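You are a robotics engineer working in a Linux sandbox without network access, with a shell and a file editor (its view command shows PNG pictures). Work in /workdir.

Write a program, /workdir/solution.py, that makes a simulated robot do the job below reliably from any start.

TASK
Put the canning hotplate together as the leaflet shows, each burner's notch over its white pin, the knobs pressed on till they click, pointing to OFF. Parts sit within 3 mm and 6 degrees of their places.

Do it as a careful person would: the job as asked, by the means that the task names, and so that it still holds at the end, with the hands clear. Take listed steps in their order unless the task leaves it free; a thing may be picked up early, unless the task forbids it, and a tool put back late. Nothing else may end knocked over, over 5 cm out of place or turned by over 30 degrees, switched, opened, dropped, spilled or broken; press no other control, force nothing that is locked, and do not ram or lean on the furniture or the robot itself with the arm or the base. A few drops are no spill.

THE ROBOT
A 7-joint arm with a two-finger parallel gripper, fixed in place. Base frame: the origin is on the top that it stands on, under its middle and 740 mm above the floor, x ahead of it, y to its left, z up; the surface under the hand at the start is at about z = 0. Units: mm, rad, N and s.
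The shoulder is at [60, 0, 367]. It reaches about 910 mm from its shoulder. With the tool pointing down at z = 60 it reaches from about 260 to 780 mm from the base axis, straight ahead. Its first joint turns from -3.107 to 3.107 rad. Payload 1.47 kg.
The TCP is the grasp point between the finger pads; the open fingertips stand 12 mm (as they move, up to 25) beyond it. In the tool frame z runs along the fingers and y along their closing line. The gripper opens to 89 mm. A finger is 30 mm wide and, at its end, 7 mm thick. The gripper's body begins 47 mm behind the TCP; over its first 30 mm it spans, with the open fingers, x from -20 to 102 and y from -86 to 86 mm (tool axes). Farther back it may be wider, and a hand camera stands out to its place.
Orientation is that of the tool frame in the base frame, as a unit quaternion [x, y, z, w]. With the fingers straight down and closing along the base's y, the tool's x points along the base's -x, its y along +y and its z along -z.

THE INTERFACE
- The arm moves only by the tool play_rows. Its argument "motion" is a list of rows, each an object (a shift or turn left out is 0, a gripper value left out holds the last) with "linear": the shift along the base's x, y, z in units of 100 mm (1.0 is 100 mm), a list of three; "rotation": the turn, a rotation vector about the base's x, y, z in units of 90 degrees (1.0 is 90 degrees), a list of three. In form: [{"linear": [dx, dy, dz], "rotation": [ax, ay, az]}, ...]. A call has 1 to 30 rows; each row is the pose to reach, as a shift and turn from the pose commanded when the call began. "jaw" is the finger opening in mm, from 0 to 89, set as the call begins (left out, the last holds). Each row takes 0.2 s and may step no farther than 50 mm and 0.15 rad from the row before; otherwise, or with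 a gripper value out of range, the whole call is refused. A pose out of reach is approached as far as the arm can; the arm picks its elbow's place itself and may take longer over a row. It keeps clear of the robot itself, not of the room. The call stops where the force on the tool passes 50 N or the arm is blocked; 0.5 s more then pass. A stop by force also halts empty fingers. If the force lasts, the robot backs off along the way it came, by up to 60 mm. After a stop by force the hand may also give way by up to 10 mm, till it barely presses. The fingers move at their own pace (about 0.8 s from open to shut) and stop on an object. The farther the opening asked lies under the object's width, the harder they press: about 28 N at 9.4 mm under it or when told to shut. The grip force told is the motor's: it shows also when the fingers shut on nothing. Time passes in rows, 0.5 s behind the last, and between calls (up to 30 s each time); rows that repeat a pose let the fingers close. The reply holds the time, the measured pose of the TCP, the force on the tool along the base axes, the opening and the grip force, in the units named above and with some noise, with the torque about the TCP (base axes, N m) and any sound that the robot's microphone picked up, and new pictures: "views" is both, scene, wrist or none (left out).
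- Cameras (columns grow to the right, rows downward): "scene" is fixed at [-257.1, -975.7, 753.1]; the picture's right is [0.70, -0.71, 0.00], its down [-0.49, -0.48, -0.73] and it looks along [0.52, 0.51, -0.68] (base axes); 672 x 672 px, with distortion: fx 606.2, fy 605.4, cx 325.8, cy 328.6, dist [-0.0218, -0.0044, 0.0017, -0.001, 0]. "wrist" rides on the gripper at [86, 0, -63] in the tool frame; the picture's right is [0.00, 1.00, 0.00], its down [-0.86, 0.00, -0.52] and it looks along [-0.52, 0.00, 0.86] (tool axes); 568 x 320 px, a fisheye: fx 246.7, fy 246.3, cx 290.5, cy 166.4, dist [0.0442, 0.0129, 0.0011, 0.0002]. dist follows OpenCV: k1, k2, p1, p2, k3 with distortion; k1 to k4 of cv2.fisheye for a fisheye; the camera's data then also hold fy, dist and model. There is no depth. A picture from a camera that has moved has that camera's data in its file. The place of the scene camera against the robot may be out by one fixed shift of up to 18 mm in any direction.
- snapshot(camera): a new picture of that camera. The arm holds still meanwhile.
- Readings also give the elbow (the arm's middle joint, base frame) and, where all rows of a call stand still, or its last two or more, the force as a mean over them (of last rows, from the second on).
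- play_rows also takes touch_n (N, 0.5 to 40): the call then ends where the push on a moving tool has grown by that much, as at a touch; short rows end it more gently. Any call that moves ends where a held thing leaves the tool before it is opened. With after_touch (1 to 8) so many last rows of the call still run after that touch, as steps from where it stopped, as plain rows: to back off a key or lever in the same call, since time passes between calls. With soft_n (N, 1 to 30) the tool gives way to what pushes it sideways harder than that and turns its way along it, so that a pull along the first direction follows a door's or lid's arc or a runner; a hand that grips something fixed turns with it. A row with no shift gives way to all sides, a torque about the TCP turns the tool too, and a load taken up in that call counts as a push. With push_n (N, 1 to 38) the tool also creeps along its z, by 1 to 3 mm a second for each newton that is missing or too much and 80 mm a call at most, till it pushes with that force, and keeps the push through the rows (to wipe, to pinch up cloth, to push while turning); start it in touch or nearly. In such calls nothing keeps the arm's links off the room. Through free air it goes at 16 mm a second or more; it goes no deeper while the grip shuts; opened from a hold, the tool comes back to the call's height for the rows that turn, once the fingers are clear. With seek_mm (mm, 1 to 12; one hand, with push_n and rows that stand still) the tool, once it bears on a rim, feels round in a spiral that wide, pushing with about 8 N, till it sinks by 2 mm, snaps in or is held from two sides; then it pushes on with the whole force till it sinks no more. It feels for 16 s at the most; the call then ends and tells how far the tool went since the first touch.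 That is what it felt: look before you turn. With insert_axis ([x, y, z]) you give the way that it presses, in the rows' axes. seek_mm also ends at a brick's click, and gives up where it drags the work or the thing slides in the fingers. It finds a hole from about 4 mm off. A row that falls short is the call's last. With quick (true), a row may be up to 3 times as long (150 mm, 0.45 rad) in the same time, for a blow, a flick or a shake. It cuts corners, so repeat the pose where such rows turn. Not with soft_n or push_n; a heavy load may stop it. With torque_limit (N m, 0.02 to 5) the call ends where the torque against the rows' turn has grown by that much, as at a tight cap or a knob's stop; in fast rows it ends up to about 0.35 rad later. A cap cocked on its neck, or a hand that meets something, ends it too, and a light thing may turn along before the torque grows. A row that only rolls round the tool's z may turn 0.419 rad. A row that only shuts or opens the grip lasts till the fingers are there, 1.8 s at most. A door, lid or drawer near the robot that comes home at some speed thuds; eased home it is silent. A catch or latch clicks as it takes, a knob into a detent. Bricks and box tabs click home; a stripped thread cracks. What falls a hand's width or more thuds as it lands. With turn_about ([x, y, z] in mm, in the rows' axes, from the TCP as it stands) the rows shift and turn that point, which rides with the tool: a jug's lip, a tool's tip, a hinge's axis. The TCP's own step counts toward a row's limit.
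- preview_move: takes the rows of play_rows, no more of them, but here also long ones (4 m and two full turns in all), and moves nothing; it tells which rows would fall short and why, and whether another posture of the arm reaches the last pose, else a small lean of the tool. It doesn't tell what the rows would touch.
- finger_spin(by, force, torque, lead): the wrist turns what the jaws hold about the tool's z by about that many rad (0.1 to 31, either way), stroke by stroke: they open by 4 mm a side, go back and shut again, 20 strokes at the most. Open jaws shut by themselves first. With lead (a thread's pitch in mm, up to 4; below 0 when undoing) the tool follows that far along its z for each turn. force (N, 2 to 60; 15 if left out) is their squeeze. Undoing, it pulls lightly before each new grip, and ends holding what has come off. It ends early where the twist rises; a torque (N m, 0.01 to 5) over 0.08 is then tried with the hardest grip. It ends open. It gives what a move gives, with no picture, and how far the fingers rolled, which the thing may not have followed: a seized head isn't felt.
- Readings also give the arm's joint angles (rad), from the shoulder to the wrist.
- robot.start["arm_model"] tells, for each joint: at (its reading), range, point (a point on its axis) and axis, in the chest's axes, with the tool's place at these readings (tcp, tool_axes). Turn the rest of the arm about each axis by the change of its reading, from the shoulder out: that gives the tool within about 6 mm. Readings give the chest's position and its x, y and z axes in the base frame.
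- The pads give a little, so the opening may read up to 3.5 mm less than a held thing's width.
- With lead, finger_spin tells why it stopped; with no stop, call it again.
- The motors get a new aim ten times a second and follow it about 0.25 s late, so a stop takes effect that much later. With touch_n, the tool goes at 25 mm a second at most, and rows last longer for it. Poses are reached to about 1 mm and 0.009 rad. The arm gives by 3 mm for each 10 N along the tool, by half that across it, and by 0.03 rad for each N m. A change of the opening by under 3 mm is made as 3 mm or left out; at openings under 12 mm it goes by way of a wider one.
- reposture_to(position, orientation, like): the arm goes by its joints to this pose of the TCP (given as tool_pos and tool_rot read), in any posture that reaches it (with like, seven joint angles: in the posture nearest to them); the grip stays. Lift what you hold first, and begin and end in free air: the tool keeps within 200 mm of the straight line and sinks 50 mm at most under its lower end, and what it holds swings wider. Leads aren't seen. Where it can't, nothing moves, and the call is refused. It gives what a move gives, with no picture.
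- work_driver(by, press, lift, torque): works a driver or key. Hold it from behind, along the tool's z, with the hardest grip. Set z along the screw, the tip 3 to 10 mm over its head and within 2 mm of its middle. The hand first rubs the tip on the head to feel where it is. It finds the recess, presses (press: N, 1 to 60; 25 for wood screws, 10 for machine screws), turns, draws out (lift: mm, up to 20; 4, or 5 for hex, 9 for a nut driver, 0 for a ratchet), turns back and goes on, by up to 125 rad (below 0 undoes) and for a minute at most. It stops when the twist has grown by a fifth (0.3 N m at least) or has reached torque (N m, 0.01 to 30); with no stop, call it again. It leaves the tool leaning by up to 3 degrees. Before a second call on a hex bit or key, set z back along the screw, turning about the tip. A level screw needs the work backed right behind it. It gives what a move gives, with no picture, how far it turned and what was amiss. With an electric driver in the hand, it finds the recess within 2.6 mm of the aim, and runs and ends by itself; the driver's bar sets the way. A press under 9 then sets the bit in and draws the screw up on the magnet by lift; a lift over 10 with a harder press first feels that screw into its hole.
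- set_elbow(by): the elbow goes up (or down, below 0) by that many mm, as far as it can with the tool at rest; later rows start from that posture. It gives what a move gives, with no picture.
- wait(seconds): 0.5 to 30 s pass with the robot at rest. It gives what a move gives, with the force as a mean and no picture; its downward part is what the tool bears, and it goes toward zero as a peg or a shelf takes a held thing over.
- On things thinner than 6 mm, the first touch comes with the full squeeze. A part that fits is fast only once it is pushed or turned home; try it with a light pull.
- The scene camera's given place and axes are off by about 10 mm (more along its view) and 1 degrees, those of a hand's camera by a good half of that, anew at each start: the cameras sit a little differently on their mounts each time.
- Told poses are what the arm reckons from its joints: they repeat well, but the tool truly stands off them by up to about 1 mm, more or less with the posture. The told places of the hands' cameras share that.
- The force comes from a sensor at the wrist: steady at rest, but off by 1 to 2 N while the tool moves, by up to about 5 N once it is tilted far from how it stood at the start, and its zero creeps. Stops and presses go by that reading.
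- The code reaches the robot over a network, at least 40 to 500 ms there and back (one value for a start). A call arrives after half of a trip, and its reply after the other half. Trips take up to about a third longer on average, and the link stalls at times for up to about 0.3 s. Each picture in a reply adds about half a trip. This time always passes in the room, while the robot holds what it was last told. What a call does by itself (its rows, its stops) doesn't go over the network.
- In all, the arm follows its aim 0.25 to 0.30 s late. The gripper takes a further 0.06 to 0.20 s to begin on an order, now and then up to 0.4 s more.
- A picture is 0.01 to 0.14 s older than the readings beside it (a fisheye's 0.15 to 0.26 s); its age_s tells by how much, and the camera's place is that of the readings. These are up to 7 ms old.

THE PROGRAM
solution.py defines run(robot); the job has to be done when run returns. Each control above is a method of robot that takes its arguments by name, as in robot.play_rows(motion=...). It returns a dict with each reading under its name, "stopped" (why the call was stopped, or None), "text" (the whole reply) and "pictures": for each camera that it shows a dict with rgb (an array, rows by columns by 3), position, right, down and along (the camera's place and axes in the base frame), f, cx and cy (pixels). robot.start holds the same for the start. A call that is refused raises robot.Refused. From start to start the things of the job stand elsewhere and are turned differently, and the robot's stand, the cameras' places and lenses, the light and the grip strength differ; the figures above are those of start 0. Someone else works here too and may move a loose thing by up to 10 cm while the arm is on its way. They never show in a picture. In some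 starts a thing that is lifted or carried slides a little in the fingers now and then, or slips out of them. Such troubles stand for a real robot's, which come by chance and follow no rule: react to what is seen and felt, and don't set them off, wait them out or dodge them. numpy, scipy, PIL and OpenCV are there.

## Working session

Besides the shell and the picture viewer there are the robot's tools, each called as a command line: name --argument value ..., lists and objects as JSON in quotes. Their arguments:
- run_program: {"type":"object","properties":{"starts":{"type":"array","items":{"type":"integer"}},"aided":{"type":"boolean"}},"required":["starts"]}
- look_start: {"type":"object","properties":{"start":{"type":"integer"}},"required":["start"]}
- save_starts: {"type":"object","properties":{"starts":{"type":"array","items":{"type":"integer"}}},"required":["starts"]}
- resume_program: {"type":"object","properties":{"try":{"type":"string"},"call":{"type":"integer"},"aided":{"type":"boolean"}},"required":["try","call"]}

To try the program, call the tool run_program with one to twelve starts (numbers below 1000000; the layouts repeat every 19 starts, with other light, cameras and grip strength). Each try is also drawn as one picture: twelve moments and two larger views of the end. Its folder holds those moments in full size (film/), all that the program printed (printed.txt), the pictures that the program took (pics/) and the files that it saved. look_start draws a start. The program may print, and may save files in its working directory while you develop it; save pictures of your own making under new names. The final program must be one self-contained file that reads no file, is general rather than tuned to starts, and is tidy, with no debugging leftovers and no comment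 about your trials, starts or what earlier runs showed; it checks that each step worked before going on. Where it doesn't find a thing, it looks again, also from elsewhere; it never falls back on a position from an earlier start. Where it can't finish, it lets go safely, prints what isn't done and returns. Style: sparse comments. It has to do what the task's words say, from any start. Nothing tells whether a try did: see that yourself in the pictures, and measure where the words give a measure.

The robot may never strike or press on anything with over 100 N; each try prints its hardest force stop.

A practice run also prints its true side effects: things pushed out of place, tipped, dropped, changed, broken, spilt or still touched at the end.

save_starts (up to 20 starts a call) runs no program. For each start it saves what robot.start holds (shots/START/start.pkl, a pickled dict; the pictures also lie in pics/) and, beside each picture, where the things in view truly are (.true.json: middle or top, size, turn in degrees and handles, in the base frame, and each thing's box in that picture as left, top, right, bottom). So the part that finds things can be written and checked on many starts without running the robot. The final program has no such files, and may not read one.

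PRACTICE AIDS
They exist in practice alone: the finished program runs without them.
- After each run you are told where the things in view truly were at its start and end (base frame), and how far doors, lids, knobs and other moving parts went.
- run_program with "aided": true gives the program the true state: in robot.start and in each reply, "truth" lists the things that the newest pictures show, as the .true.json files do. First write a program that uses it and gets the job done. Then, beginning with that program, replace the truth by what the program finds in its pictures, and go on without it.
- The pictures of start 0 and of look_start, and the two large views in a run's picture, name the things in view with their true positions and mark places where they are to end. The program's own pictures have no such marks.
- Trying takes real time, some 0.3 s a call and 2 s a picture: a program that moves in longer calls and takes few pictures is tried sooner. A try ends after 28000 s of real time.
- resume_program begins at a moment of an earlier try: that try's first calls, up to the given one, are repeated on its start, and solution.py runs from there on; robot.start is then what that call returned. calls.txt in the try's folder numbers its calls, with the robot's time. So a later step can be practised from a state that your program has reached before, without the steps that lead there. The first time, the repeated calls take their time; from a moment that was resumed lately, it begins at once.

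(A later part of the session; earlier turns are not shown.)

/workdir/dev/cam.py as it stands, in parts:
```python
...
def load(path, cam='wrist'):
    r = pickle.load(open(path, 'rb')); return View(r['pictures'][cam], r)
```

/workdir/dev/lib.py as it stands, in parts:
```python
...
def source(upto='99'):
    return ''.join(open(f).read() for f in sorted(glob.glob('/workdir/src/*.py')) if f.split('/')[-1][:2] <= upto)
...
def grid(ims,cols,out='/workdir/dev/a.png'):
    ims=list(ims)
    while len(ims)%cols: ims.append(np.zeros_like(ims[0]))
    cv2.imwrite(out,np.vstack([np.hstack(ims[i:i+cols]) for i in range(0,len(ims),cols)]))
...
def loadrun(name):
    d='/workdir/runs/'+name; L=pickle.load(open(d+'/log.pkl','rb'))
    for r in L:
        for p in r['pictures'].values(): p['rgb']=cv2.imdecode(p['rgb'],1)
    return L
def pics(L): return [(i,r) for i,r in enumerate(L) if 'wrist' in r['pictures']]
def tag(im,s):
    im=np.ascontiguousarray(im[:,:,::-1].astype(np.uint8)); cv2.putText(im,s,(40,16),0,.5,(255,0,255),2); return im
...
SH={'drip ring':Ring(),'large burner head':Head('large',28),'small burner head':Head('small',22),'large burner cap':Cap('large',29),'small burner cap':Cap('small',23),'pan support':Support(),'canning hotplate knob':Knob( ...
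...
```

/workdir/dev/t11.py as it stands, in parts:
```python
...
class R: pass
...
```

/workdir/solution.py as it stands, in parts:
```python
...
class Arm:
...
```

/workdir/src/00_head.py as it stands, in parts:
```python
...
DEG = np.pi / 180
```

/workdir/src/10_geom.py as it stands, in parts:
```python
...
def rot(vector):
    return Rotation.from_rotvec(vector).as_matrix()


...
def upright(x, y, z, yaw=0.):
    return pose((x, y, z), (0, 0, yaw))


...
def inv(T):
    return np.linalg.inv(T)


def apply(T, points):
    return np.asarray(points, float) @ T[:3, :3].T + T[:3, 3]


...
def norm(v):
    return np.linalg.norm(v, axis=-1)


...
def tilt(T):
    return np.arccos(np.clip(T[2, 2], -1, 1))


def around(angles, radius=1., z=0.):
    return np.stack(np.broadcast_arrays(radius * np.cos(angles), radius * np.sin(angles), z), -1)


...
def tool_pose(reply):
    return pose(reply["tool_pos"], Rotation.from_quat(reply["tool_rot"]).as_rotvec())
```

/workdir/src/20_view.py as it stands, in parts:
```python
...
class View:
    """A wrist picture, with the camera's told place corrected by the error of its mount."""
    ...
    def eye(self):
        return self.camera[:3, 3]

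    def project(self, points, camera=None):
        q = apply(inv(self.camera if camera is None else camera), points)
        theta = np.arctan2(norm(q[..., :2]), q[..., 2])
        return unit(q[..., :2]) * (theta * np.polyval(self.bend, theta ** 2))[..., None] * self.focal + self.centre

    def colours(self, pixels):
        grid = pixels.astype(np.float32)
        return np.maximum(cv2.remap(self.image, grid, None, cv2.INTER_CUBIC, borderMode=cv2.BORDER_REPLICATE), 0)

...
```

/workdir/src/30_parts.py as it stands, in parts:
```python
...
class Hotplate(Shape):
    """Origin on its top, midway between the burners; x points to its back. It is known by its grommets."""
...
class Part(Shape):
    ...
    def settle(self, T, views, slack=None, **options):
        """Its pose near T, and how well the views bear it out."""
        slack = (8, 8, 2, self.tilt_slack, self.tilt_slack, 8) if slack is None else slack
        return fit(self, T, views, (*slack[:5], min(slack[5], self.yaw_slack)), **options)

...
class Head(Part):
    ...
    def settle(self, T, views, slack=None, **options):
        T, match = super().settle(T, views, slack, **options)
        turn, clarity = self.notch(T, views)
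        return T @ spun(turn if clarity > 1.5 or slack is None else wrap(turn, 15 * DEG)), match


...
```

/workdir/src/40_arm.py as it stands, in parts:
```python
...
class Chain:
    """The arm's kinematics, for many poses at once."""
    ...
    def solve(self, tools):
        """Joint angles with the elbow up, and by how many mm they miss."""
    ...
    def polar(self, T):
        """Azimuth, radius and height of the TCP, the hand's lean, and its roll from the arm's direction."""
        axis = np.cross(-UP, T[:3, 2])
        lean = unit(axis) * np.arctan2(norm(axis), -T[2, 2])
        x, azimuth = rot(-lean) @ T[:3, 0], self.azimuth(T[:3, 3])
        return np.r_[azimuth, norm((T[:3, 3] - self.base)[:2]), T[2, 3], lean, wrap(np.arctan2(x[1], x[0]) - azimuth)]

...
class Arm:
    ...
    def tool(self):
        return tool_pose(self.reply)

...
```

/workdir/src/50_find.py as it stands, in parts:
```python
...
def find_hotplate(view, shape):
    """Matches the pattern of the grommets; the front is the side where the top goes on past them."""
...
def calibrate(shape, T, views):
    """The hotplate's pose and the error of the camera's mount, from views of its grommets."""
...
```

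```bash
cd /workdir/dev; cat > sh.py <<'E'
from lib import *
L=loadrun(sys.argv[1]); C=Chain(L[0]); a,b=int(sys.argv[2]),int(sys.argv[3])
std = ('t','tool_pos','tool_rot','ft_force','wrist_torque','width','grasp_force','joint angles','elbow','chest position','chest axes',"joints allow a turn about the tool's z of",'truth')
for i,r in list(enumerate(L))[a:b]:
    if 'tool_pos' not in r: print(i,r['call'],r.get('text')); continue
    T=tool_pose(r); j,m=C.solve([T]); p=C.polar(T)
    print(i,r['call'][:5],len(r['kw'].get('motion',[])),T[:3,3].round(),'r',round(p[1]),'lean',round(180-tilt(T)/DEG),'roll',round(p[6]/DEG),'j',np.array(r['joint angles']).round(2),'ik',j[0][[0,2,4]].round(1),'w',r['width'],[l[:110] for l in r['text'].split('\n') if l.split(':')[0] not in std and 'pict' not in l and '.png' not in l])
E
python3 sh.py 012_start17 20 93 | cut -c1-260
```

```text
20 play_ 11 [ 282. -632.  302.] r 669 lean 24 roll -48 j [-0.53  0.68 -0.82  1.51  0.2   0.87  0.8 ] ik [-1.1 -0.1 -0.4] w 88.8 []
21 set_e 0 [ 281. -632.  302.] r 670 lean 24 roll -48 j [-0.75  0.57 -0.51  1.51 -0.08  0.86  0.96] ik [-1.1 -0.1 -0.4] w 88.8 ['out of reach, approached as far as the arm can: row 1']
22 play_ 1 [ 281. -632.  302.] r 669 lean 24 roll -48 j [-0.75  0.58 -0.51  1.51 -0.08  0.86  0.96] ik [-1.1 -0.1 -0.4] w 88.8 ['mean force: [-0.3, -0.14, -0.02]']
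23 play_ 15 [ 429. -141.  302.] r 395 lean 22 roll -71 j [ 0.02 -0.27 -0.19  2.43 -0.53  0.98  1.73] ik [-0.2  0.1 -0.5] w 88.8 []
24 play_ 12 [247.  51. 302.] r 194 lean 24 roll -87 j [ 0.44 -0.99  0.25  2.87 -0.2   1.37  1.88] ik [ 0.6  0.1 -0.3] w 88.8 []
25 play_ 1 [247.  51. 302.] r 194 lean 24 roll -87 j [ 0.44 -0.99  0.25  2.87 -0.2   1.37  1.88] ik [ 0.6  0.1 -0.3] w 88.8 ['mean force: [0.02, -0.01, -0.09]']
26 play_ 8 [220.  15. 122.] r 161 lean 26 roll -57 j [ 0.5  -0.4  -0.88  3.05 -0.08  0.74  0.69] ik [-0.1 -0.1  0.4] w 88.8 []
27 set_e 0 [220.  15. 122.] r 161 lean 26 roll -57 j [ 0.38 -0.36 -0.72  3.05  0.04  0.74  0.61] ik [-0.1 -0.1  0.4] w 88.8 ['out of reach, approached as far as the arm can: row 1']
28 play_ 1 [220.  15. 122.] r 161 lean 26 roll -57 j [ 0.38 -0.36 -0.72  3.05  0.04  0.74  0.61] ik [-0.1 -0.1  0.4] w 88.8 ['mean force: [0.07, -0.24, -0.05]']
29 play_ 5 [240.  87.  81.] r 200 lean 6 roll -86 j [ 0.52 -0.09 -0.09  3.09 -0.11  0.23  1.58] ik [ 0.4  0.  -0.1] w 18.8 []
30 play_ 1 [240.  87.  81.] r 200 lean 6 roll -85 j [ 0.52 -0.09 -0.09  3.09 -0.11  0.23  1.58] ik [ 0.4  0.  -0.1] w 18.8 ['mean force: [0.01, -0.09, -0.04]']
31 play_ 10 [237.  85.  41.] r 196 lean 6 roll -86 j [ 0.53  0.2  -0.1   3.06 -0.13 -0.02  1.61] ik [ 0.5 -0.1  0. ] w 18.8 []
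32 play_ 1 [236.  85.  41.] r 196 lean 6 roll -86 j [ 0.53  0.2  -0.1   3.06 -0.13 -0.02  1.61] ik [ 0.5 -0.1  0. ] w 5.3 ['mean force: [-0.03, -0.07, 0.08]']
33 play_ 4 [236.  84.  53.] r 195 lean 6 roll -86 j [ 0.52  0.11 -0.1   3.08 -0.13  0.05  1.6 ] ik [ 0.6 -0.1 -0.1] w 5.3 []
34 play_ 9 [ 362. -135.  111.] r 331 lean 2 roll -88 j [ 0.12  0.07 -0.51  2.74  0.02  0.36  1.55] ik [-0.4 -0.  -0.1] w 5.3 []
35 set_e 0 [ 362. -135.  111.] r 330 lean 2 roll -88 j [ 0.12  0.07 -0.51  2.74  0.02  0.36  1.54] ik [-0.4 -0.  -0.1] w 5.3 ['out of reach, approached as far as the arm can: row 1']
36 play_ 5 [ 329. -284.  136.] r 391 lean 0 roll -88 j [-0.13  0.16 -0.65  2.53  0.21  0.49  1.38] ik [-0.8  0.   0. ] w 5.3 []
37 set_e 0 [ 329. -283.  136.] r 391 lean 0 roll -88 j [-0.13  0.16 -0.65  2.54  0.21  0.49  1.38] ik [-0.8  0.   0. ] w 5.3 ['out of reach, approached as far as the arm can: row 1']
38 play_ 1 [ 330. -285.  137.] r 392 lean 0 roll -88 j [-0.13  0.16 -0.65  2.53  0.21  0.49  1.39] ik [-0.8  0.   0. ] w 5.3 ['mean force: [0.09, -0.1, -0.68]']
39 play_ 4 [ 330. -281.  116.] r 390 lean 3 roll -89 j [-0.15  0.25 -0.61  2.49  0.27  0.51  1.36] ik [-0.8 -0.  -0. ] w 5.3 []
40 set_e 0 [ 330. -281.  116.] r 390 lean 3 roll -89 j [-0.15  0.25 -0.61  2.49  0.27  0.51  1.36] ik [-0.8 -0.  -0. ] w 5.3 ['out of reach, approached as far as the arm can: row 1']
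41 play_ 1 [ 330. -281.  116.] r 390 lean 3 roll -89 j [-0.15  0.25 -0.61  2.49  0.27  0.51  1.36] ik [-0.8 -0.  -0. ] w 5.3 ['mean force: [0.03, -0.31, -0.58]']
42 play_ 27 [ 330. -282.   91.] r 391 lean 3 roll -89 j [-0.2   0.34 -0.54  2.48  0.38  0.45  1.29] ik [-0.8 -0.  -0. ] w 5.3 ['stopped in row 24: the force on the tool changed by as much as was asked; the commanded pose now lies on the r']
43 play_ 5 [ 332. -283.   91.] r 392 lean 4 roll -87 j [-0.22  0.34 -0.53  2.46  0.38  0.47  1.24] ik [-0.8 -0.  -0. ] w 5.3 ['mean force: [-0.8, -0.95, 7.53]', 'the tool went since the first touch: [1.1, -1.0, -0.2]', 'stopped in row 5: it sank and bears agai
44 play_ 6 [ 330. -280.  119.] r 389 lean 3 roll -89 j [-0.15  0.24 -0.62  2.5   0.27  0.51  1.36] ik [-0.8 -0.  -0. ] w 5.3 []
45 set_e 0 [ 330. -281.  119.] r 389 lean 3 roll -89 j [-0.15  0.24 -0.62  2.5   0.27  0.51  1.36] ik [-0.8 -0.  -0. ] w 5.3 ['out of reach, approached as far as the arm can: row 1']
46 play_ 1 [ 330. -281.  119.] r 389 lean 3 roll -89 j [-0.15  0.24 -0.62  2.5   0.27  0.51  1.36] ik [-0.8 -0.  -0. ] w 5.3 ['mean force: [0.07, -0.2, -0.71]']
47 play_ 28 [ 330. -281.   97.] r 390 lean 2 roll -89 j [-0.18  0.3  -0.56  2.51  0.35  0.41  1.31] ik [-0.8 -0.  -0.1] w 5.3 ['stopped in row 20: the force on the tool changed by as much as was asked; the commanded pose now lies on the r']
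48 play_ 5 [ 328. -282.   91.] r 389 lean 2 roll -90 j [-0.19  0.32 -0.55  2.53  0.39  0.37  1.3 ] ik [-0.8 -0.  -0.1] w 5.3 ['mean force: [-0.53, -1.41, 6.51]', 'the tool went since the first touch: [-2.3, -1.0, -0.4]', 'stopped in row 5: it sank and bears ag
49 play_ 1 [ 328. -282.   91.] r 389 lean 2 roll -90 j [-0.19  0.32 -0.55  2.53  0.39  0.37  1.3 ] ik [-0.8 -0.  -0.1] w 16.8 ['mean force: [0.03, -0.18, -0.06]']
50 play_ 5 [ 329. -282.  131.] r 390 lean 2 roll -90 j [-0.08  0.18 -0.69  2.54  0.19  0.47  1.44] ik [-0.8 -0.  -0.1] w 16.8 []
51 set_e 0 [ 329. -282.  131.] r 390 lean 2 roll -90 j [-0.08  0.18 -0.69  2.54  0.19  0.47  1.44] ik [-0.8 -0.  -0.1] w 16.8 ['out of reach, approached as far as the arm can: row 1']
52 play_ 1 [ 329. -282.  131.] r 390 lean 2 roll -90 j [-0.08  0.18 -0.69  2.54  0.19  0.47  1.44] ik [-0.8 -0.  -0.1] w 16.8 ['mean force: [0.0, -0.17, -0.28]']
53 play_ 14 [ 203. -715.  121.] r 729 lean 24 roll -63 j [-0.92  1.2  -0.66  1.04  0.26  0.88  1.16] ik [-1.2 -0.2 -0.3] w 88.8 []
54 set_e 0 [ 203. -715.  121.] r 729 lean 24 roll -63 j [-1.08  1.11 -0.35  1.05 -0.12  0.87  1.33] ik [-1.2 -0.2 -0.3] w 88.8 ['out of reach, approached as far as the arm can: row 1']
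55 play_ 1 [ 203. -715.  121.] r 729 lean 24 roll -63 j [-1.08  1.11 -0.35  1.05 -0.11  0.87  1.32] ik [-1.2 -0.2 -0.3] w 88.8 ['mean force: [-0.31, -0.17, -0.34]']
56 play_ 20 [ 156. -688.   80.] r 694 lean 9 roll 82 j [-1.71  1.15  0.42  1.07 -0.28  0.96 -1.37] ik [-1.5  0.1  0.1] w 19.5 []
57 play_ 1 [ 156. -687.   80.] r 694 lean 9 roll 82 j [-1.71  1.15  0.42  1.07 -0.28  0.96 -1.37] ik [-1.5  0.1  0.1] w 19.5 ['mean force: [0.02, -0.01, -0.17]']
58 play_ 11 [ 166. -688.   40.] r 696 lean 1 roll 81 j [-1.58  1.24  0.32  0.96 -0.36  0.98 -1.27] ik [-1.4  0.   0. ] w 19.5 []
59 play_ 1 [ 166. -688.   40.] r 696 lean 0 roll 81 j [-1.58  1.24  0.32  0.96 -0.36  0.98 -1.27] ik [-1.4  0.   0. ] w 5.9 ['mean force: [-0.01, -0.23, -0.12]']
60 play_ 4 [ 167. -687.   51.] r 695 lean 0 roll 81 j [-1.59  1.22  0.32  0.98 -0.36  0.99 -1.27] ik [-1.4  0.   0. ] w 5.9 []
61 play_ 14 [ 276. -362.  137.] r 421 lean 0 roll 74 j [-1.66  0.25  0.6   2.42 -0.28  0.54 -1.09] ik [-1. -0. -0.] w 5.9 []
62 set_e 0 [ 276. -362.  137.] r 422 lean 0 roll 74 j [-1.66  0.25  0.6   2.42 -0.28  0.54 -1.09] ik [-1. -0. -0.] w 5.9 ['out of reach, approached as far as the arm can: row 1']
63 play_ 1 [ 276. -362.  137.] r 422 lean 0 roll 74 j [-1.66  0.25  0.6   2.42 -0.28  0.54 -1.09] ik [-1. -0. -0.] w 5.9 ['mean force: [0.0, -0.13, -0.72]']
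64 play_ 4 [ 274. -364.  116.] r 422 lean 1 roll 75 j [-1.63  0.31  0.55  2.43 -0.35  0.46 -1.05] ik [-1.  0.  0.] w 5.9 []
65 set_e 0 [ 275. -364.  116.] r 422 lean 1 roll 75 j [-1.63  0.31  0.55  2.43 -0.35  0.46 -1.05] ik [-1.  0.  0.] w 5.9 ['out of reach, approached as far as the arm can: row 1']
66 play_ 1 [ 275. -364.  116.] r 422 lean 1 roll 75 j [-1.63  0.31  0.55  2.43 -0.35  0.46 -1.05] ik [-1.  0.  0.] w 5.9 ['mean force: [0.06, 0.08, -0.69]']
67 play_ 28 [ 275. -363.   90.] r 422 lean 1 roll 74 j [-1.56  0.38  0.46  2.42 -0.44  0.4  -0.97] ik [-1. -0. -0.] w 5.9 ['stopped in row 25: the force on the tool changed by as much as was asked; the commanded pose now lies on the r']
68 play_ 1 [ 274. -364.   90.] r 422 lean 1 roll 74 j [-1.56  0.39  0.46  2.42 -0.44  0.4  -0.97] ik [-1.  0. -0.] w 18.2 ['mean force: [0.3, 0.22, -0.06]']
69 play_ 5 [ 274. -363.  129.] r 422 lean 1 roll 74 j [-1.63  0.26  0.56  2.43 -0.3   0.49 -1.08] ik [-1.  0. -0.] w 18.2 []
70 set_e 0 [ 274. -363.  129.] r 422 lean 1 roll 74 j [-1.63  0.26  0.56  2.43 -0.3   0.49 -1.08] ik [-1.  0. -0.] w 18.2 ['out of reach, approached as far as the arm can: row 1']
71 play_ 1 [ 274. -363.  129.] r 422 lean 1 roll 74 j [-1.63  0.26  0.56  2.43 -0.3   0.49 -1.08] ik [-1.  0. -0.] w 18.2 ['mean force: [0.09, 0.02, -0.28]']
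72 play_ 8 [ 223. -580.   98.] r 602 lean 12 roll 78 j [-1.76  0.81  0.48  1.68 -0.2   0.7  -1.34] ik [-1.4  0.1  0.2] w 88.8 []
73 play_ 1 [ 223. -580.   98.] r 602 lean 12 roll 78 j [-1.76  0.81  0.48  1.68 -0.2   0.7  -1.34] ik [-1.4  0.1  0.2] w 88.8 ['mean force: [0.23, 0.02, -0.14]']
74 play_ 14 [ 258. -576.   85.] r 609 lean 2 roll -23 j [-1.19  0.8  -0.04  1.61 -0.    0.73  0.43] ik [-1.2 -0.  -0. ] w 70.0 []
75 play_ 1 [ 258. -576.   84.] r 609 lean 2 roll -23 j [-1.19  0.8  -0.04  1.61 -0.    0.73  0.43] ik [-1.2 -0.  -0. ] w 70.0 ['mean force: [0.15, -0.12, -0.2]']
76 play_ 10 [ 257. -577.   45.] r 609 lean 1 roll -23 j [-1.22  0.89 -0.03  1.57  0.03  0.69  0.39] ik [-1.2 -0.  -0. ] w 70.0 []
77 play_ 1 [ 257. -576.   45.] r 609 lean 1 roll -24 j [-1.22  0.89 -0.02  1.57  0.03  0.7   0.39] ik [-1.2  0.   0. ] w 55.4 ['mean force: [0.37, -0.04, 0.02]']
78 play_ 4 [ 257. -576.   57.] r 609 lean 1 roll -24 j [-1.22  0.87 -0.02  1.58  0.03  0.71  0.39] ik [-1.2 -0.  -0. ] w 55.4 []
79 play_ 16 [ 290. -244.  132.] r 335 lean 0 roll 47 j [-1.17 -0.01  0.36  2.74  0.    0.42 -0.82] ik [-0.8  0.  -0. ] w 55.4 []
80 play_ 1 [ 290. -244.  132.] r 335 lean 0 roll 47 j [-1.17 -0.01  0.36  2.74  0.    0.42 -0.82] ik [-0.8  0.  -0. ] w 55.4 ['mean force: [0.15, -0.15, -2.31]']
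81 play_ 3 [ 291. -244.  115.] r 336 lean 0 roll 46 j [-1.17  0.06  0.35  2.74 -0.04  0.34 -0.78] ik [-0.8  0.   0. ] w 55.4 []
82 play_ 1 [ 290. -244.  115.] r 335 lean 0 roll 46 j [-1.17  0.06  0.35  2.74 -0.04  0.34 -0.78] ik [-0.8  0.   0. ] w 55.4 ['mean force: [0.25, -0.03, -2.18]']
83 play_ 4 [ 289. -244.  115.] r 335 lean 1 roll 61 j [-1.17  0.06  0.34  2.74 -0.1   0.34 -0.98] ik [-0.8 -0.  -0. ] w 55.4 []
84 play_ 1 [ 289. -244.  115.] r 335 lean 1 roll 61 j [-1.17  0.06  0.34  2.74 -0.1   0.34 -0.98] ik [-0.8 -0.  -0. ] w 55.4 ['mean force: [0.26, -0.12, -2.25]']
85 play_ 18 [ 290. -243.  105.] r 335 lean 0 roll 61 j [-1.17  0.1   0.34  2.73 -0.1   0.31 -0.99] ik [-0.8  0.   0. ] w 55.4 ['stopped in row 11: the force on the tool changed by as much as was asked; the commanded pose now lies on the r']
86 play_ 5 [ 290. -243.   96.] r 334 lean 1 roll 56 j [-1.14  0.13  0.3   2.75 -0.12  0.25 -0.9 ] ik [-0.8  0.   0. ] w 55.1 ['mean force: [-0.26, 2.07, 5.3]', 'the tool went since the first touch: [-2.0, 0.8, -5.2]', 'stopped in row 5: it sank and bears again
87 play_ 1 [ 290. -243.   96.] r 334 lean 1 roll 56 j [-1.14  0.13  0.3   2.75 -0.12  0.25 -0.9 ] ik [-0.8  0.   0. ] w 68.0 ['mean force: [0.29, -0.07, -0.74]']
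88 play_ 5 [ 290. -242.  136.] r 334 lean 1 roll 56 j [-1.15 -0.04  0.34  2.75  0.05  0.41 -1.02] ik [-0.8 -0.   0. ] w 68.0 []
89 play_ 1 [ 290. -242.  136.] r 334 lean 1 roll 56 j [-1.15 -0.04  0.34  2.75  0.05  0.41 -1.02] ik [-0.8 -0.   0. ] w 68.0 ['mean force: [0.23, -0.03, -0.2]']
90 play_ 13 [ 264. -107.   81.] r 230 lean 12 roll 114 j [-0.72  0.    0.22  2.96  0.63  0.33 -2.62] ik [-0.5  0.   0.6] w 88.8 []
91 play_ 1 [ 264. -107.   82.] r 230 lean 12 roll 114 j [-0.72  0.    0.22  2.96  0.63  0.33 -2.62] ik [-0.5  0.   0.6] w 88.8 ['mean force: [0.54, 0.12, -0.03]']
92 play_ 20 [ 264. -107.   81.] r 230 lean 12 roll 114 j [-0.72  0.    0.22  2.96  0.63  0.33 -2.62] ik [-0.5  0.   0.6] w 71.3 ['stops so far: 1', "stopped in row 1: the arm was blocked (arm near the robot's body); the commanded pose is now the measured one"]
```

```bash
cd /workdir/dev; python3 - <<'E'
from lib import *
L=loadrun('012_start17'); C=Chain(L[0])
T0=tool_pose(L[91])
for r in L[92]['kw']['motion']:
    T=np.eye(4); T[:3,:3]=rot(np.array(r['rotation'])*np.pi/2)@T0[:3,:3]; T[:3,3]=T0[:3,3]+100*np.array(r['linear'])
    p=C.polar(T); j,m=C.solve([T]); print(T[:3,3],round(p[1]),round(180-tilt(T)/DEG),round(p[6]/DEG),j[0])
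print(L[92]['text'][:1500]); print(L[0]['arm_model'])
E
```

```text
[ 263.9  -106.8   111.37] 230 12 114 [-0.5  -0.17 -0.07  2.99  0.4   0.46 -2.44]
[ 264.35 -104.3   111.37] 229 11 106 [-0.47 -0.18 -0.07  3.    0.38  0.44 -2.27]
[ 264.77 -101.8   111.37] 229 10 97 [-0.45 -0.19 -0.08  3.02  0.36  0.42 -2.1 ]
[265.16 -99.3  111.37] 228 9 89 [-0.43 -0.2  -0.08  3.03  0.33  0.41 -1.93]
[265.52 -96.81 111.37] 227 8 81 [-0.41 -0.21 -0.08  3.04  0.31  0.39 -1.76]
[265.85 -94.32 111.37] 226 7 73 [-0.4  -0.22 -0.08  3.05  0.28  0.38 -1.58]
[266.15 -91.83 111.37] 226 6 65 [-0.38 -0.23 -0.07  3.06  0.25  0.36 -1.41]
[266.42 -89.35 111.37] 225 6 57 [-0.37 -0.24 -0.07  3.07  0.21  0.35 -1.23]
[266.66 -86.87 111.37] 224 5 49 [-0.36 -0.25 -0.06  3.08  0.18  0.34 -1.05]
[266.87 -84.4  111.37] 223 4 41 [-0.36 -0.25 -0.05  3.09  0.14  0.33 -0.87]
[267.06 -81.93 111.37] 223 3 33 [-0.35 -0.26 -0.04  3.1   0.11  0.32 -0.69]
[267.21 -79.47 111.37] 222 2 25 [-0.35 -0.27 -0.03  3.11  0.07  0.31 -0.51]
[267.34 -77.01 111.37] 221 1 17 [-0.35 -0.27 -0.01  3.12  0.03  0.3  -0.33]
[267.43 -74.56 111.37] 220 0 9 [-0.35 -0.28  0.    3.12 -0.01  0.3  -0.15]
[267.5  -72.12 111.37] 220 1 1 [-0.35 -0.28  0.02  3.13 -0.05  0.29  0.04]
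[267.54 -69.69 111.37] 219 2 -7 [-0.35 -0.29  0.04  3.13 -0.08  0.29  0.22]
[267.55 -67.26 111.37] 218 3 -15 [-0.35 -0.29  0.06  3.14 -0.12  0.29  0.4 ]
[267.54 -64.84 111.37] 217 4 -23 [-0.35 -0.29  0.07  3.14 -0.16  0.29  0.59]
[267.54 -64.84  86.37] 217 4 -23 [-0.53 -0.1   0.16  3.11 -0.44  0.12  0.78]
[267.54 -64.84  86.37] 217 4 -23 [-0.53 -0.1   0.16  3.11 -0.44  0.12  0.78]
t: 251.0
tool_pos: [263.9, -106.7, 81.4]
tool_rot: [0.728, 0.678, 0.077, -0.072]
ft_force: [0.5, 0.2, -0.1]
wrist_torque: [-0.03, 0.07, 0.01]
width: 71.3
grasp_force: 2.3
joint angles: [-0.717, 0.002, 0.215, 2.962, 0.63, 0.328, -2.615]
elbow: [106.0, -25.9, 660.2]
joints allow a turn about the tool's z of: [5.585, -0.349]
chest position: [0.2, 0.1, 367.1]
chest axes: [[1.0, 0.0, 0.0], [0.0, 1.0, 0.0], [0.0, 0.0, 1.0]]
stops so far: 1
stopped in row 1: the arm was blocked (arm near the robot's body); the commanded pose is now the measured one
{'at': [-1.07408, -0.15341, 0.06493, 2.18219, 0.01117, 1.11317, 2.12668], 'range': [[-3.05433, 3.05433], [-2.02458, 2.05949], [-3.05433, 3.05433], [-0.05236, 3.15905], [-3.05433, 3.05433], [-1.65806, 3.10669], [-3.05433, 3.05433]], 'point': [[60.0, 0.0, 0.0], [60.0, 0.0, 0.0], [38.7, 39.4, 289.6], [66.3, -4.5, 297.6], [247.2, -294.1, 215.6], [247.2, -294.1, 215.6], [287.3, -358.6, 118.5]], 'axis': [[0.0, 0.0, 1.0], [0.8792, 0.4765, 0.0], [-0.0728, 0.1343, 0.9883], [0.8468, 0.5318, -0.0099], [0.4732, -0.7618, -0.4424], [0.8495, 0.5277, 0.0001], [-0.0002, 0.0006, -1.0]], 'slides': [False, False, False, False, False, False, False], 'tcp': [287.3, -358.5, -31.3], 'tool_axes': [[-1.0, 0.0, 0.0002], [0.0, 1.0, 0.0006], [-0.0002, 0.0006, -1.0]]}
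```

View /workdir/runs/012_start17/film.png

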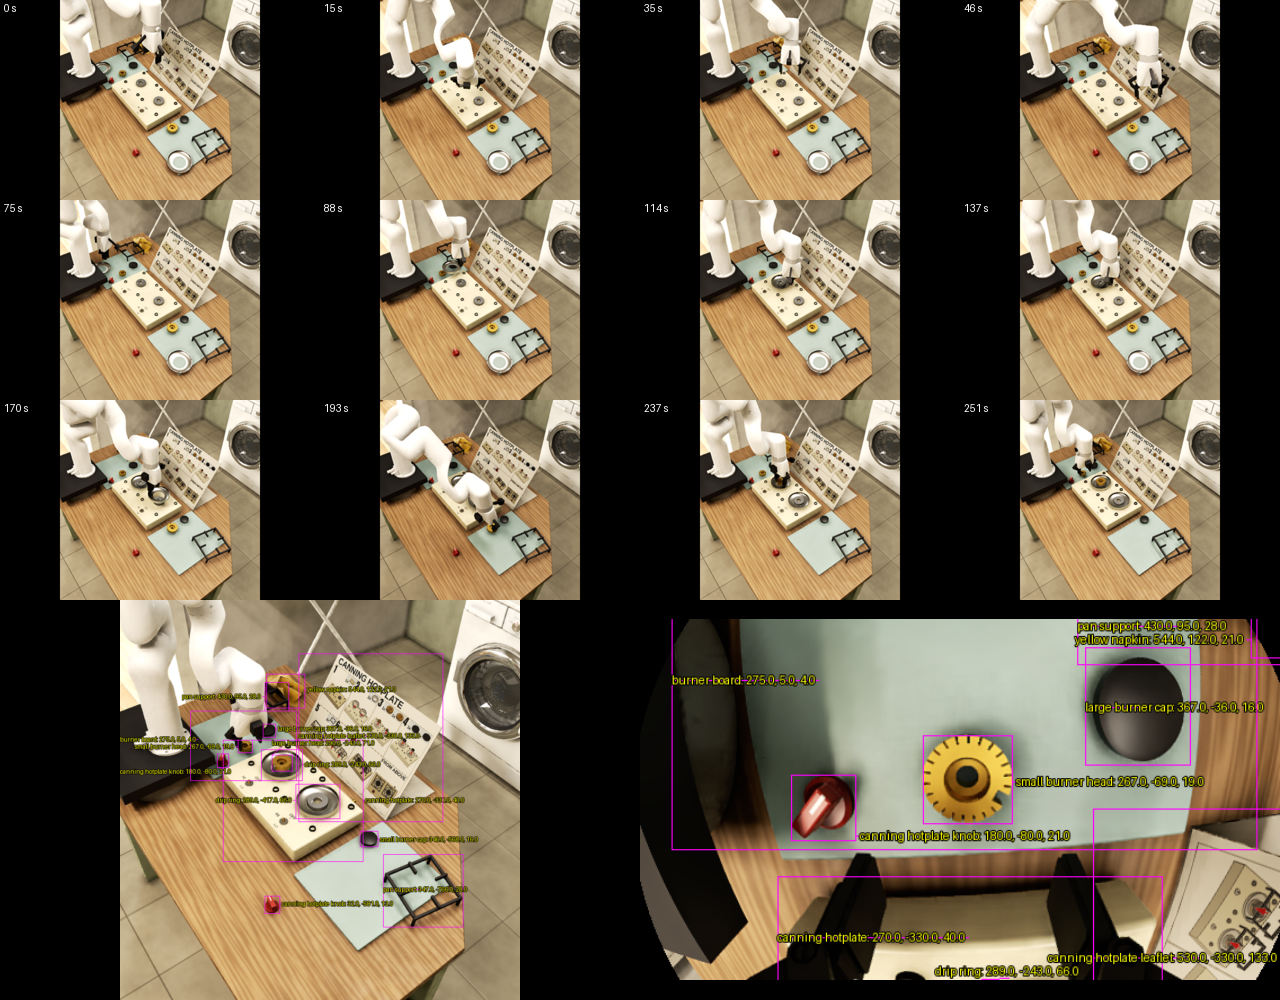

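```bash
cd /workdir; cat > dev/x2.py <<'E'


def run(robot):
    import pickle
    np.set_printoptions(precision=2, suppress=True, linewidth=200)
    arm = Arm.__new__(Arm); arm.robot, arm.reply = robot, robot.start
    rows = ROWS
    for n in (1, 2, 6, 12, 20):
        r = robot.preview_move(motion=rows[:n]); print(n, {k: v for k, v in r.items() if k != 'text'}, r['text'])
    for n in (1,):
        r = robot.play_rows(motion=rows[:n]); print(n, r['text'])
    r = robot.play_rows(motion=[{'linear': [0, 0, .05]}]); print(r['text'])
    r = robot.play_rows(motion=[{'linear': [0.2, 0, 0]}]); print(r['text'])
    r = robot.play_rows(motion=[{'rotation': [0, 0, -.09]}]); print(r['text'])
E
cd dev; python3 - <<'E'
from lib import *
L=loadrun('012_start17')
open('/workdir/solution.py','w').write(source()+'\nROWS='+repr(L[92]['kw']['motion'])+open('x2.py').read())
E
```

```text
(no output)
```

resume_program --try "runs/012_start17" --call 91

```text
start 17: the program ran to its end; ended at 254 s after 9 calls; force stops 0; side effects: none; picture: runs/013_start17/film.png
truly, at the start (base frame, mm): canning hotplate middle [270.0, -330.0, 40.0], turned -90.0 degrees; drip ring middle [187.0, 55.0, 16.0], turned -90.0 degrees; large burner head middle [257.0, -577.0, 19.0], turned 168.0 degrees; large burner cap middle [367.0, -36.0, 16.0], turned -29.0 degrees; pan support middle [430.0, 95.0, 28.0], turned 0.0 degrees; drip ring middle [167.0, -744.0, 16.0], turned 92.0 degrees; small burner head middle [267.0, -69.0, 19.0], turned 58.0 degrees; small burner cap middle [346.0, -568.0, 16.0], turned 171.0 degrees; pan support middle [347.0, -766.0, 28.0], turned -11.0 degrees; canning hotplate knob middle [180.0, -80.0, 21.0], turned -50.0 degrees; canning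 hotplate knob middle [32.0, -581.0, 13.0], turned -9.0 degrees; canning hotplate leaflet middle [530.0, -330.0, 133.0], turned -90.0 degrees
truly, at the end (base frame, mm): canning hotplate middle [270.0, -330.0, 40.0], turned -90.0 degrees; drip ring middle [289.0, -243.0, 66.0], turned -167.0 degrees; large burner head middle [290.0, -243.0, 71.0], turned -85.0 degrees; large burner cap middle [367.0, -36.0, 16.0], turned -29.0 degrees; pan support middle [430.0, 95.0, 28.0], turned 0.0 degrees; drip ring middle [289.0, -417.0, 66.0], turned 107.0 degrees; small burner head middle [267.0, -69.0, 19.0], turned 58.0 degrees; small burner cap middle [346.0, -568.0, 16.0], turned 171.0 degrees; pan support middle [347.0, -766.0, 28.0], turned -11.0 degrees; canning hotplate knob middle [180.0, -80.0, 21.0], turned -50.0 degrees; canning hotplate knob middle [32.0, -581.0, 13.0], turned -9.0 degrees; burner board middle [275.0, 5.0, 4.0], turned -90.0 degrees; canning hotplate leaflet middle [530.0, -330.0, 133.0], turned -90.0 degrees; yellow napkin middle [544.0, 122.0, 21.0], its own corners [[592.0, 222.0, 5.0], [539.0, 141.0, 1.0], [528.0, 23.0, 1.0], [559.0, 144.0, 57.0]], 16% lying open
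1 {'stopped': None, 'every row is in reach': '', 'pictures': {}} every row is in reach
2 {'stopped': None, 'every row is in reach': '', 'pictures': {}} every row is in reach
6 {'stopped': None, 'every row is in reach': '', 'pictures': {}} every row is in reach
12 {'stopped': None, 'every row is in reach': '', 'pictures': {}} every row is in reach
20 {'stopped': None, 'every row is in reach': '', 'pictures': {}} every row is in reach
1 t: 250.1
tool_pos: [263.7, -106.6, 111.5]
tool_rot: [0.728, 0.678, 0.077, -0.071]
ft_force: [0.3, 0.0, -0.3]
wrist_torque: [0.01, 0.04, 0.0]
width: 88.8
grasp_force: 0.0
joint angles: [-0.735, -0.178, 0.201, 2.986, 0.501, 0.476, -2.501]
elbow: [66.1, 8.1, 665.0]
joints allow a turn about the tool's z of: [5.76, -0.524]
chest position: [0.2, 0.1, 367.1]
chest axes: [[1.0, 0.0, 0.0], [0.0, 1.0, 0.0], [0.0, 0.0, 1.0]]
t: 251.4
tool_pos: [264.0, -106.6, 116.8]
tool_rot: [0.728, 0.677, 0.077, -0.072]
ft_force: [0.3, -0.1, -0.1]
wrist_torque: [0.02, 0.05, 0.0]
width: 88.8
grasp_force: 0.1
joint angles: [-0.74, -0.206, 0.201, 2.986, 0.485, 0.504, -2.489]
elbow: [60.0, 13.9, 664.0]
joints allow a turn about the tool's z of: [5.411, -0.698]
chest position: [0.2, 0.1, 367.1]
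chest axes: [[1.0, 0.0, 0.0], [0.0, 1.0, 0.0], [0.0, 0.0, 1.0]]
t: 252.6
tool_pos: [284.7, -107.0, 116.2]
tool_rot: [0.728, 0.678, 0.077, -0.072]
ft_force: [0.4, 0.1, -0.1]
wrist_torque: [-0.02, 0.05, 0.0]
width: 88.8
grasp_force: 0.1
joint angles: [-0.723, -0.143, 0.218, 2.929, 0.482, 0.494, -2.449]
elbow: [74.0, 2.9, 664.1]
joints allow a turn about the tool's z of: [5.76, -0.698]
chest position: [0.2, 0.1, 367.1]
chest axes: [[1.0, 0.0, 0.0], [0.0, 1.0, 0.0], [0.0, 0.0, 1.0]]
t: 253.8
tool_pos: [284.1, -106.8, 116.4]
tool_rot: [0.774, 0.625, 0.082, -0.066]
ft_force: [0.4, 0.0, -0.1]
wrist_torque: [0.0, 0.05, 0.0]
width: 88.8
grasp_force: 0.0
joint angles: [-0.716, -0.157, 0.216, 2.948, 0.543, 0.468, -2.361]
elbow: [71.0, 4.9, 663.9]
joints allow a turn about the tool's z of: [5.585, -0.698]
chest position: [0.2, 0.1, 367.1]
chest axes: [[1.0, 0.0, 0.0], [0.0, 1.0, 0.0], [0.0, 0.0, 1.0]]
```

```bash
cd /workdir; cat > dev/x2.py <<'E'


def run(robot):
    rows = ROWS
    for n in (20, 19, 18, 17, 16, 15, 14, 12, 10, 8, 6):
        r = robot.play_rows(motion=rows[:n]); print(n, r['t'], r['tool_pos'], r['joint angles'], r['stopped'])
        if not r['stopped']: break
E
cd dev; python3 - <<'E'
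from lib import *
L=loadrun('012_start17')
open('/workdir/solution.py','w').write(source()+'\nROWS='+repr(L[92]['kw']['motion'])+open('x2.py').read())
E
```

```text
(no output)
```

resume_program --try "runs/012_start17" --call 91

```text
start 17: the program ran to its end; ended at 258 s after 3 calls; force stops 0; side effects: none; picture: runs/014_start17/film.png
truly, at the start (base frame, mm): canning hotplate middle [270.0, -330.0, 40.0], turned -90.0 degrees; drip ring middle [187.0, 55.0, 16.0], turned -90.0 degrees; large burner head middle [257.0, -577.0, 19.0], turned 168.0 degrees; large burner cap middle [367.0, -36.0, 16.0], turned -29.0 degrees; pan support middle [430.0, 95.0, 28.0], turned 0.0 degrees; drip ring middle [167.0, -744.0, 16.0], turned 92.0 degrees; small burner head middle [267.0, -69.0, 19.0], turned 58.0 degrees; small burner cap middle [346.0, -568.0, 16.0], turned 171.0 degrees; pan support middle [347.0, -766.0, 28.0], turned -11.0 degrees; canning hotplate knob middle [180.0, -80.0, 21.0], turned -50.0 degrees; canning hotplate knob middle [32.0, -581.0, 13.0], turned -9.0 degrees; canning hotplate leaflet middle [530.0, -330.0, 133.0], turned -90.0 degrees
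truly, at the end (base frame, mm): canning hotplate middle [270.0, -330.0, 40.0], turned -90.0 degrees; drip ring middle [289.0, -243.0, 66.0], turned -167.0 degrees; large burner head middle [290.0, -243.0, 71.0], turned -85.0 degrees; large burner cap middle [367.0, -36.0, 16.0], turned -29.0 degrees; pan support middle [430.0, 95.0, 28.0], turned 0.0 degrees; drip ring middle [289.0, -417.0, 66.0], turned 107.0 degrees; small burner head middle [267.0, -69.0, 19.0], turned 58.0 degrees; small burner cap middle [346.0, -568.0, 16.0], turned 171.0 degrees; pan support middle [347.0, -766.0, 28.0], turned -11.0 degrees; canning hotplate knob middle [180.0, -80.0, 21.0], turned -50.0 degrees; canning hotplate knob middle [32.0, -581.0, 13.0], turned -9.0 degrees; burner board middle [275.0, 5.0, 4.0], turned -90.0 degrees; yellow napkin middle [544.0, 122.0, 21.0], its own corners [[592.0, 222.0, 5.0], [539.0, 141.0, 1.0], [528.0, 23.0, 1.0], [559.0, 144.0, 57.0]], 16% lying open; canning hotplate leaflet middle [530.0, -330.0, 133.0], turned -90.0 degrees
20 249.2 [263.9, -106.8, 81.7] [-0.717, 0.002, 0.215, 2.962, 0.63, 0.328, -2.615] stopped in row 1: the arm was blocked (arm near the robot's body); the commanded pose is now the measured one
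19 251.8 [264.0, -106.9, 81.7] [-0.319, 0.002, -0.183, 2.96, 0.632, 0.328, -2.616] stopped in row 1: the arm was blocked (arm near the robot's body); the commanded pose is now the measured one
18 257.8 [267.5, -65.0, 111.5] [1.885, 0.953, -1.628, 3.018, 1.375, 0.909, -0.361] None
```

```bash
cd /workdir/dev; cat >> lib.py <<'E'
def calof(name):
    f=f'/workdir/runs/{name}/cal2.pkl'
    if not os.path.exists(f):
        P=pics(loadrun(name)); H=Hotplate()
        k=[i for i in range(1,8) if find_hotplate(View(P[i][1],np.eye(4)),H) is not None][0]
        pickle.dump(calibrate(H,find_hotplate(View(P[k][1],np.eye(4)),H),[View(r,np.eye(4)) for i,r in P[k+1:k+7]])[:2],open(f,'wb'))
    return pickle.load(open(f,'rb'))
def true_T(r,shape,near):
    t=min([t for t in r['truth'] if shape.name in t['name']],key=lambda t:norm(np.array(t['centre'])-near))
    return upright(*t['centre'][:2],t['centre'][2]-shape.height/2,(t['yaw']+(-90 if 'head' in t['name'] else 90))*DEG),t
E
python3 - <<'E'
from lib import *
ims=[];R=SH['drip ring']
for n,ids in (('012_start17',(41,52,66)),('012_start0',(46,51,64))):
    L=loadrun(n); plate,mount=calof(n)
    for i in ids:
        v=View(L[i],mount); T,t=true_T(L[i],R,v.tool[:3,3]); print(t)
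        ims.append(cv2.resize(tag(v.image,f'{n} {i}'),(852,480),interpolation=cv2.INTER_CUBIC))
grid(ims,2)
E
```

```text
{'name': 'drip ring', 'centre': [291.0, -242.0, 92.0], 'size': [116.0, 116.0, 16.0], 'yaw': -166.0, 'tilt': 1, 'foot_top_z': [83.0, 101.0]}
{'name': 'drip ring', 'centre': [289.0, -243.0, 66.0], 'size': [116.0, 116.0, 16.0], 'yaw': -167.0, 'tilt': 0, 'foot_top_z': [58.0, 74.0]}
{'name': 'drip ring', 'centre': [289.0, -417.0, 93.0], 'size': [116.0, 116.0, 16.0], 'yaw': 107.0, 'tilt': 0, 'foot_top_z': [84.0, 101.0]}
{'name': 'drip ring', 'centre': [290.0, -244.0, 94.0], 'size': [116.0, 116.0, 16.0], 'yaw': -164.0, 'tilt': 0, 'foot_top_z': [86.0, 102.0]}
{'name': 'drip ring', 'centre': [291.0, -244.0, 66.0], 'size': [116.0, 116.0, 16.0], 'yaw': -164.0, 'tilt': 0, 'foot_top_z': [58.0, 74.0]}
{'name': 'drip ring', 'centre': [291.0, -416.0, 95.0], 'size': [116.0, 116.0, 16.0], 'yaw': -80.0, 'tilt': 0, 'foot_top_z': [86.0, 103.0]}
```

View /workdir/dev/a.png

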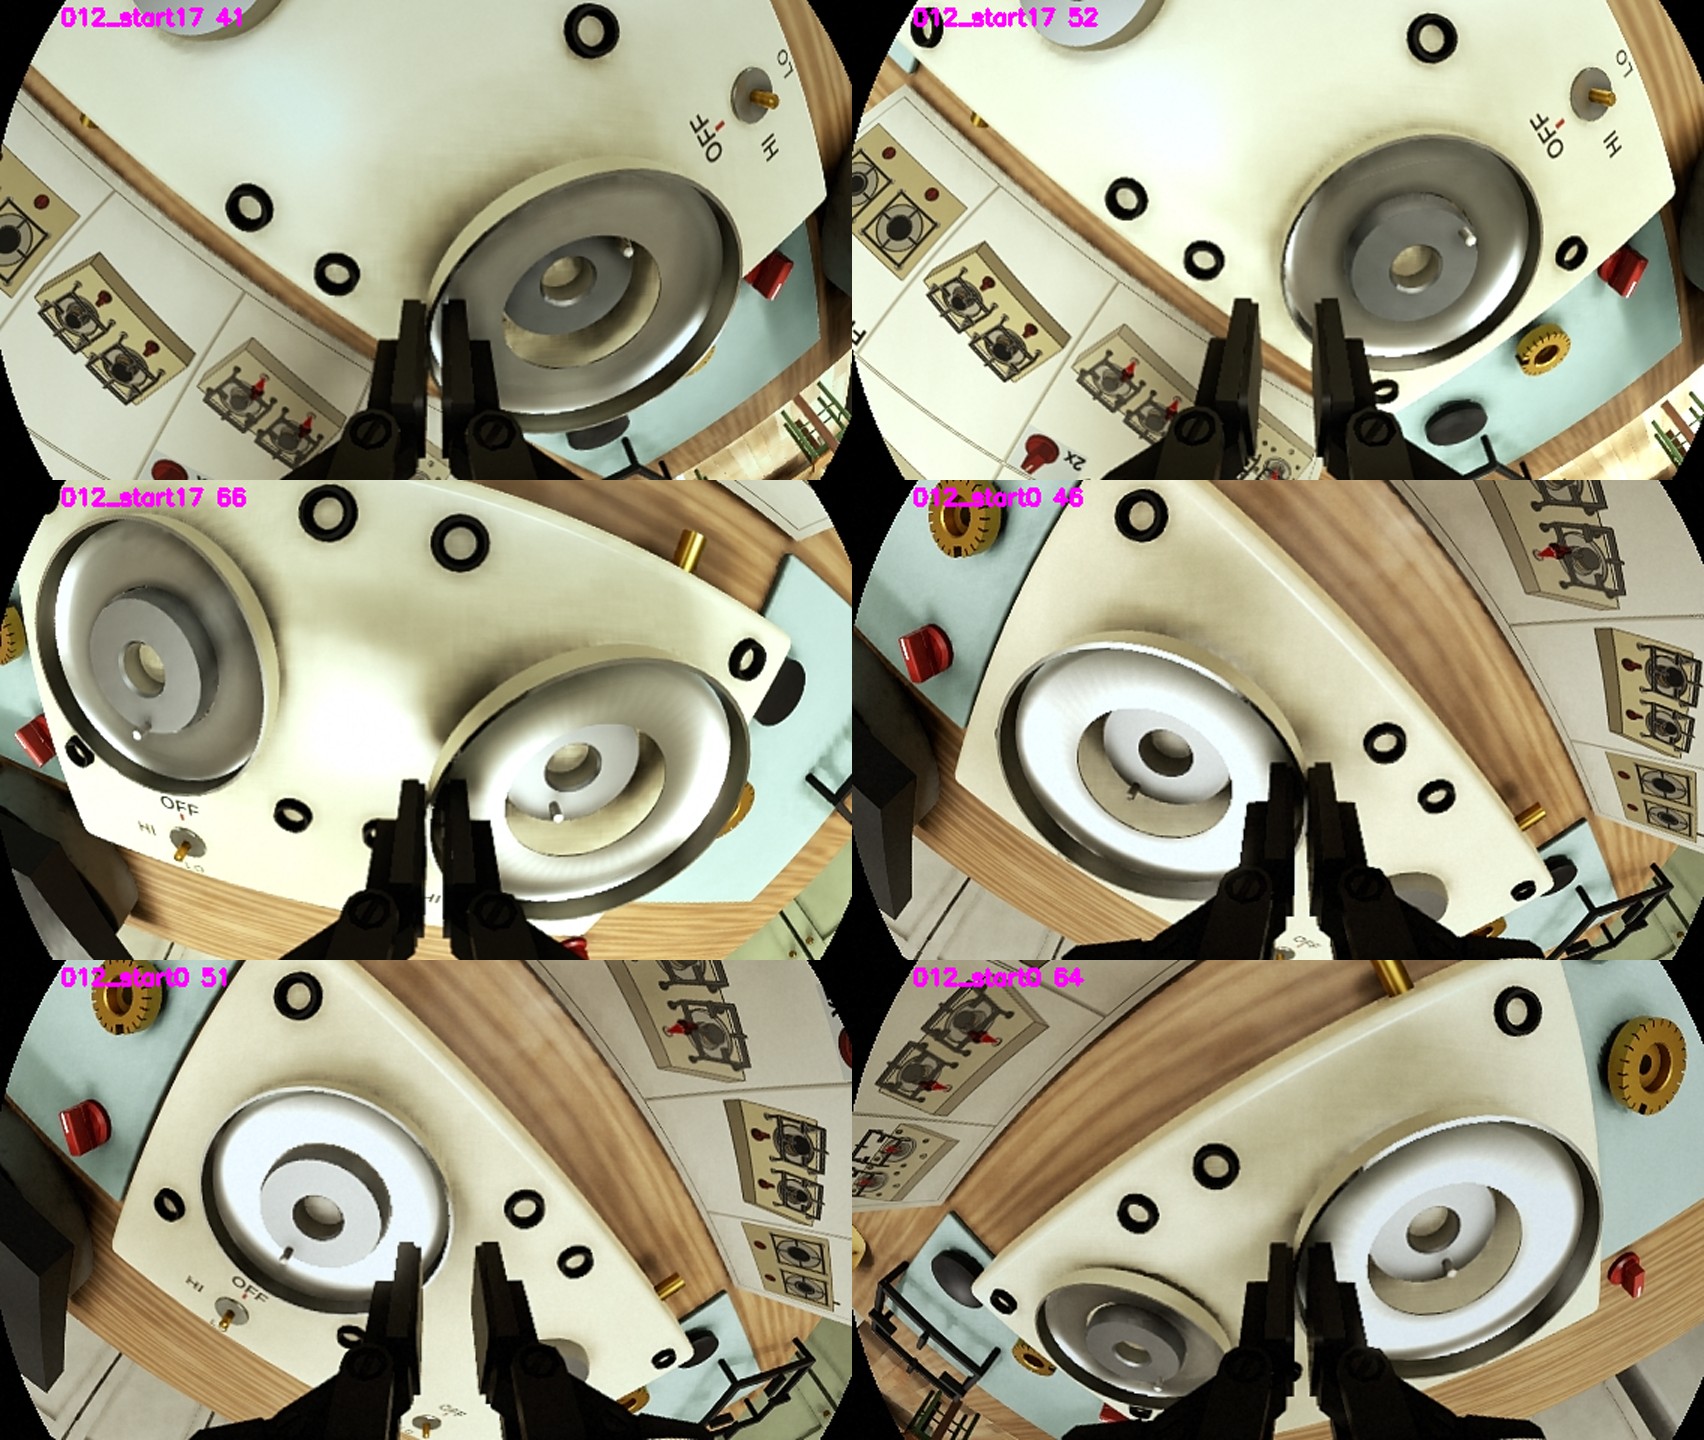

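```bash
cd /workdir/dev; python3 - <<'E'
from lib import *
ims=[];R=SH['drip ring']
for n,ids in (('012_start17',(28,30,55,57)),('012_start0',(34,36,54,57))):
    L=loadrun(n); plate,mount=calof(n)
    for pair in (ids[:2],ids[2:]):
        vs=[View(L[i],mount) for i in pair]; T,t=true_T(L[pair[1]],R,vs[1].tool[:3,3])
        T,m=R.settle(T,vs,(2,2,2,6,6,1)); print(t['centre'],T[:3,3],m,tilt(T)/DEG)
        for v in vs[1:]:
            a0=np.arctan2(*apply(inv(T),v.eye)[1::-1])
            row=[]
            for z,r0 in ((16,50),(1,24)):
                a=a0+np.arange(0,360,.5)*DEG; rr=r0+np.arange(0,14,.1)
                im=v.colours(v.project(apply(T,around(a,rr[:,None],z))))
                im=np.ascontiguousarray(np.clip(im,0,255).astype(np.uint8)[:,:,::-1])
                for r in ((56,58) if z>8 else (30,32)): im[int((r-r0)*10),::12]=(0,0,255)
                row.append(im)
            ims.append(np.hstack(row))
grid(ims,1)
E
```

```text
[187.0, 55.0, 16.0] [186.6   55.27   8.18] 0.9251968503937008 0.4410306098276007
[167.0, -744.0, 16.0] [ 166.76 -743.76    7.77] 0.8862745098039215 0.7974917285540404
[187.0, 55.0, 16.0] [186.55  55.2    8.39] 0.9137254901960784 0.13970914637087842
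[103.0, -696.0, 14.0] [ 103.44 -695.73    4.55] 0.8740157480314961 6.220510485316768
```

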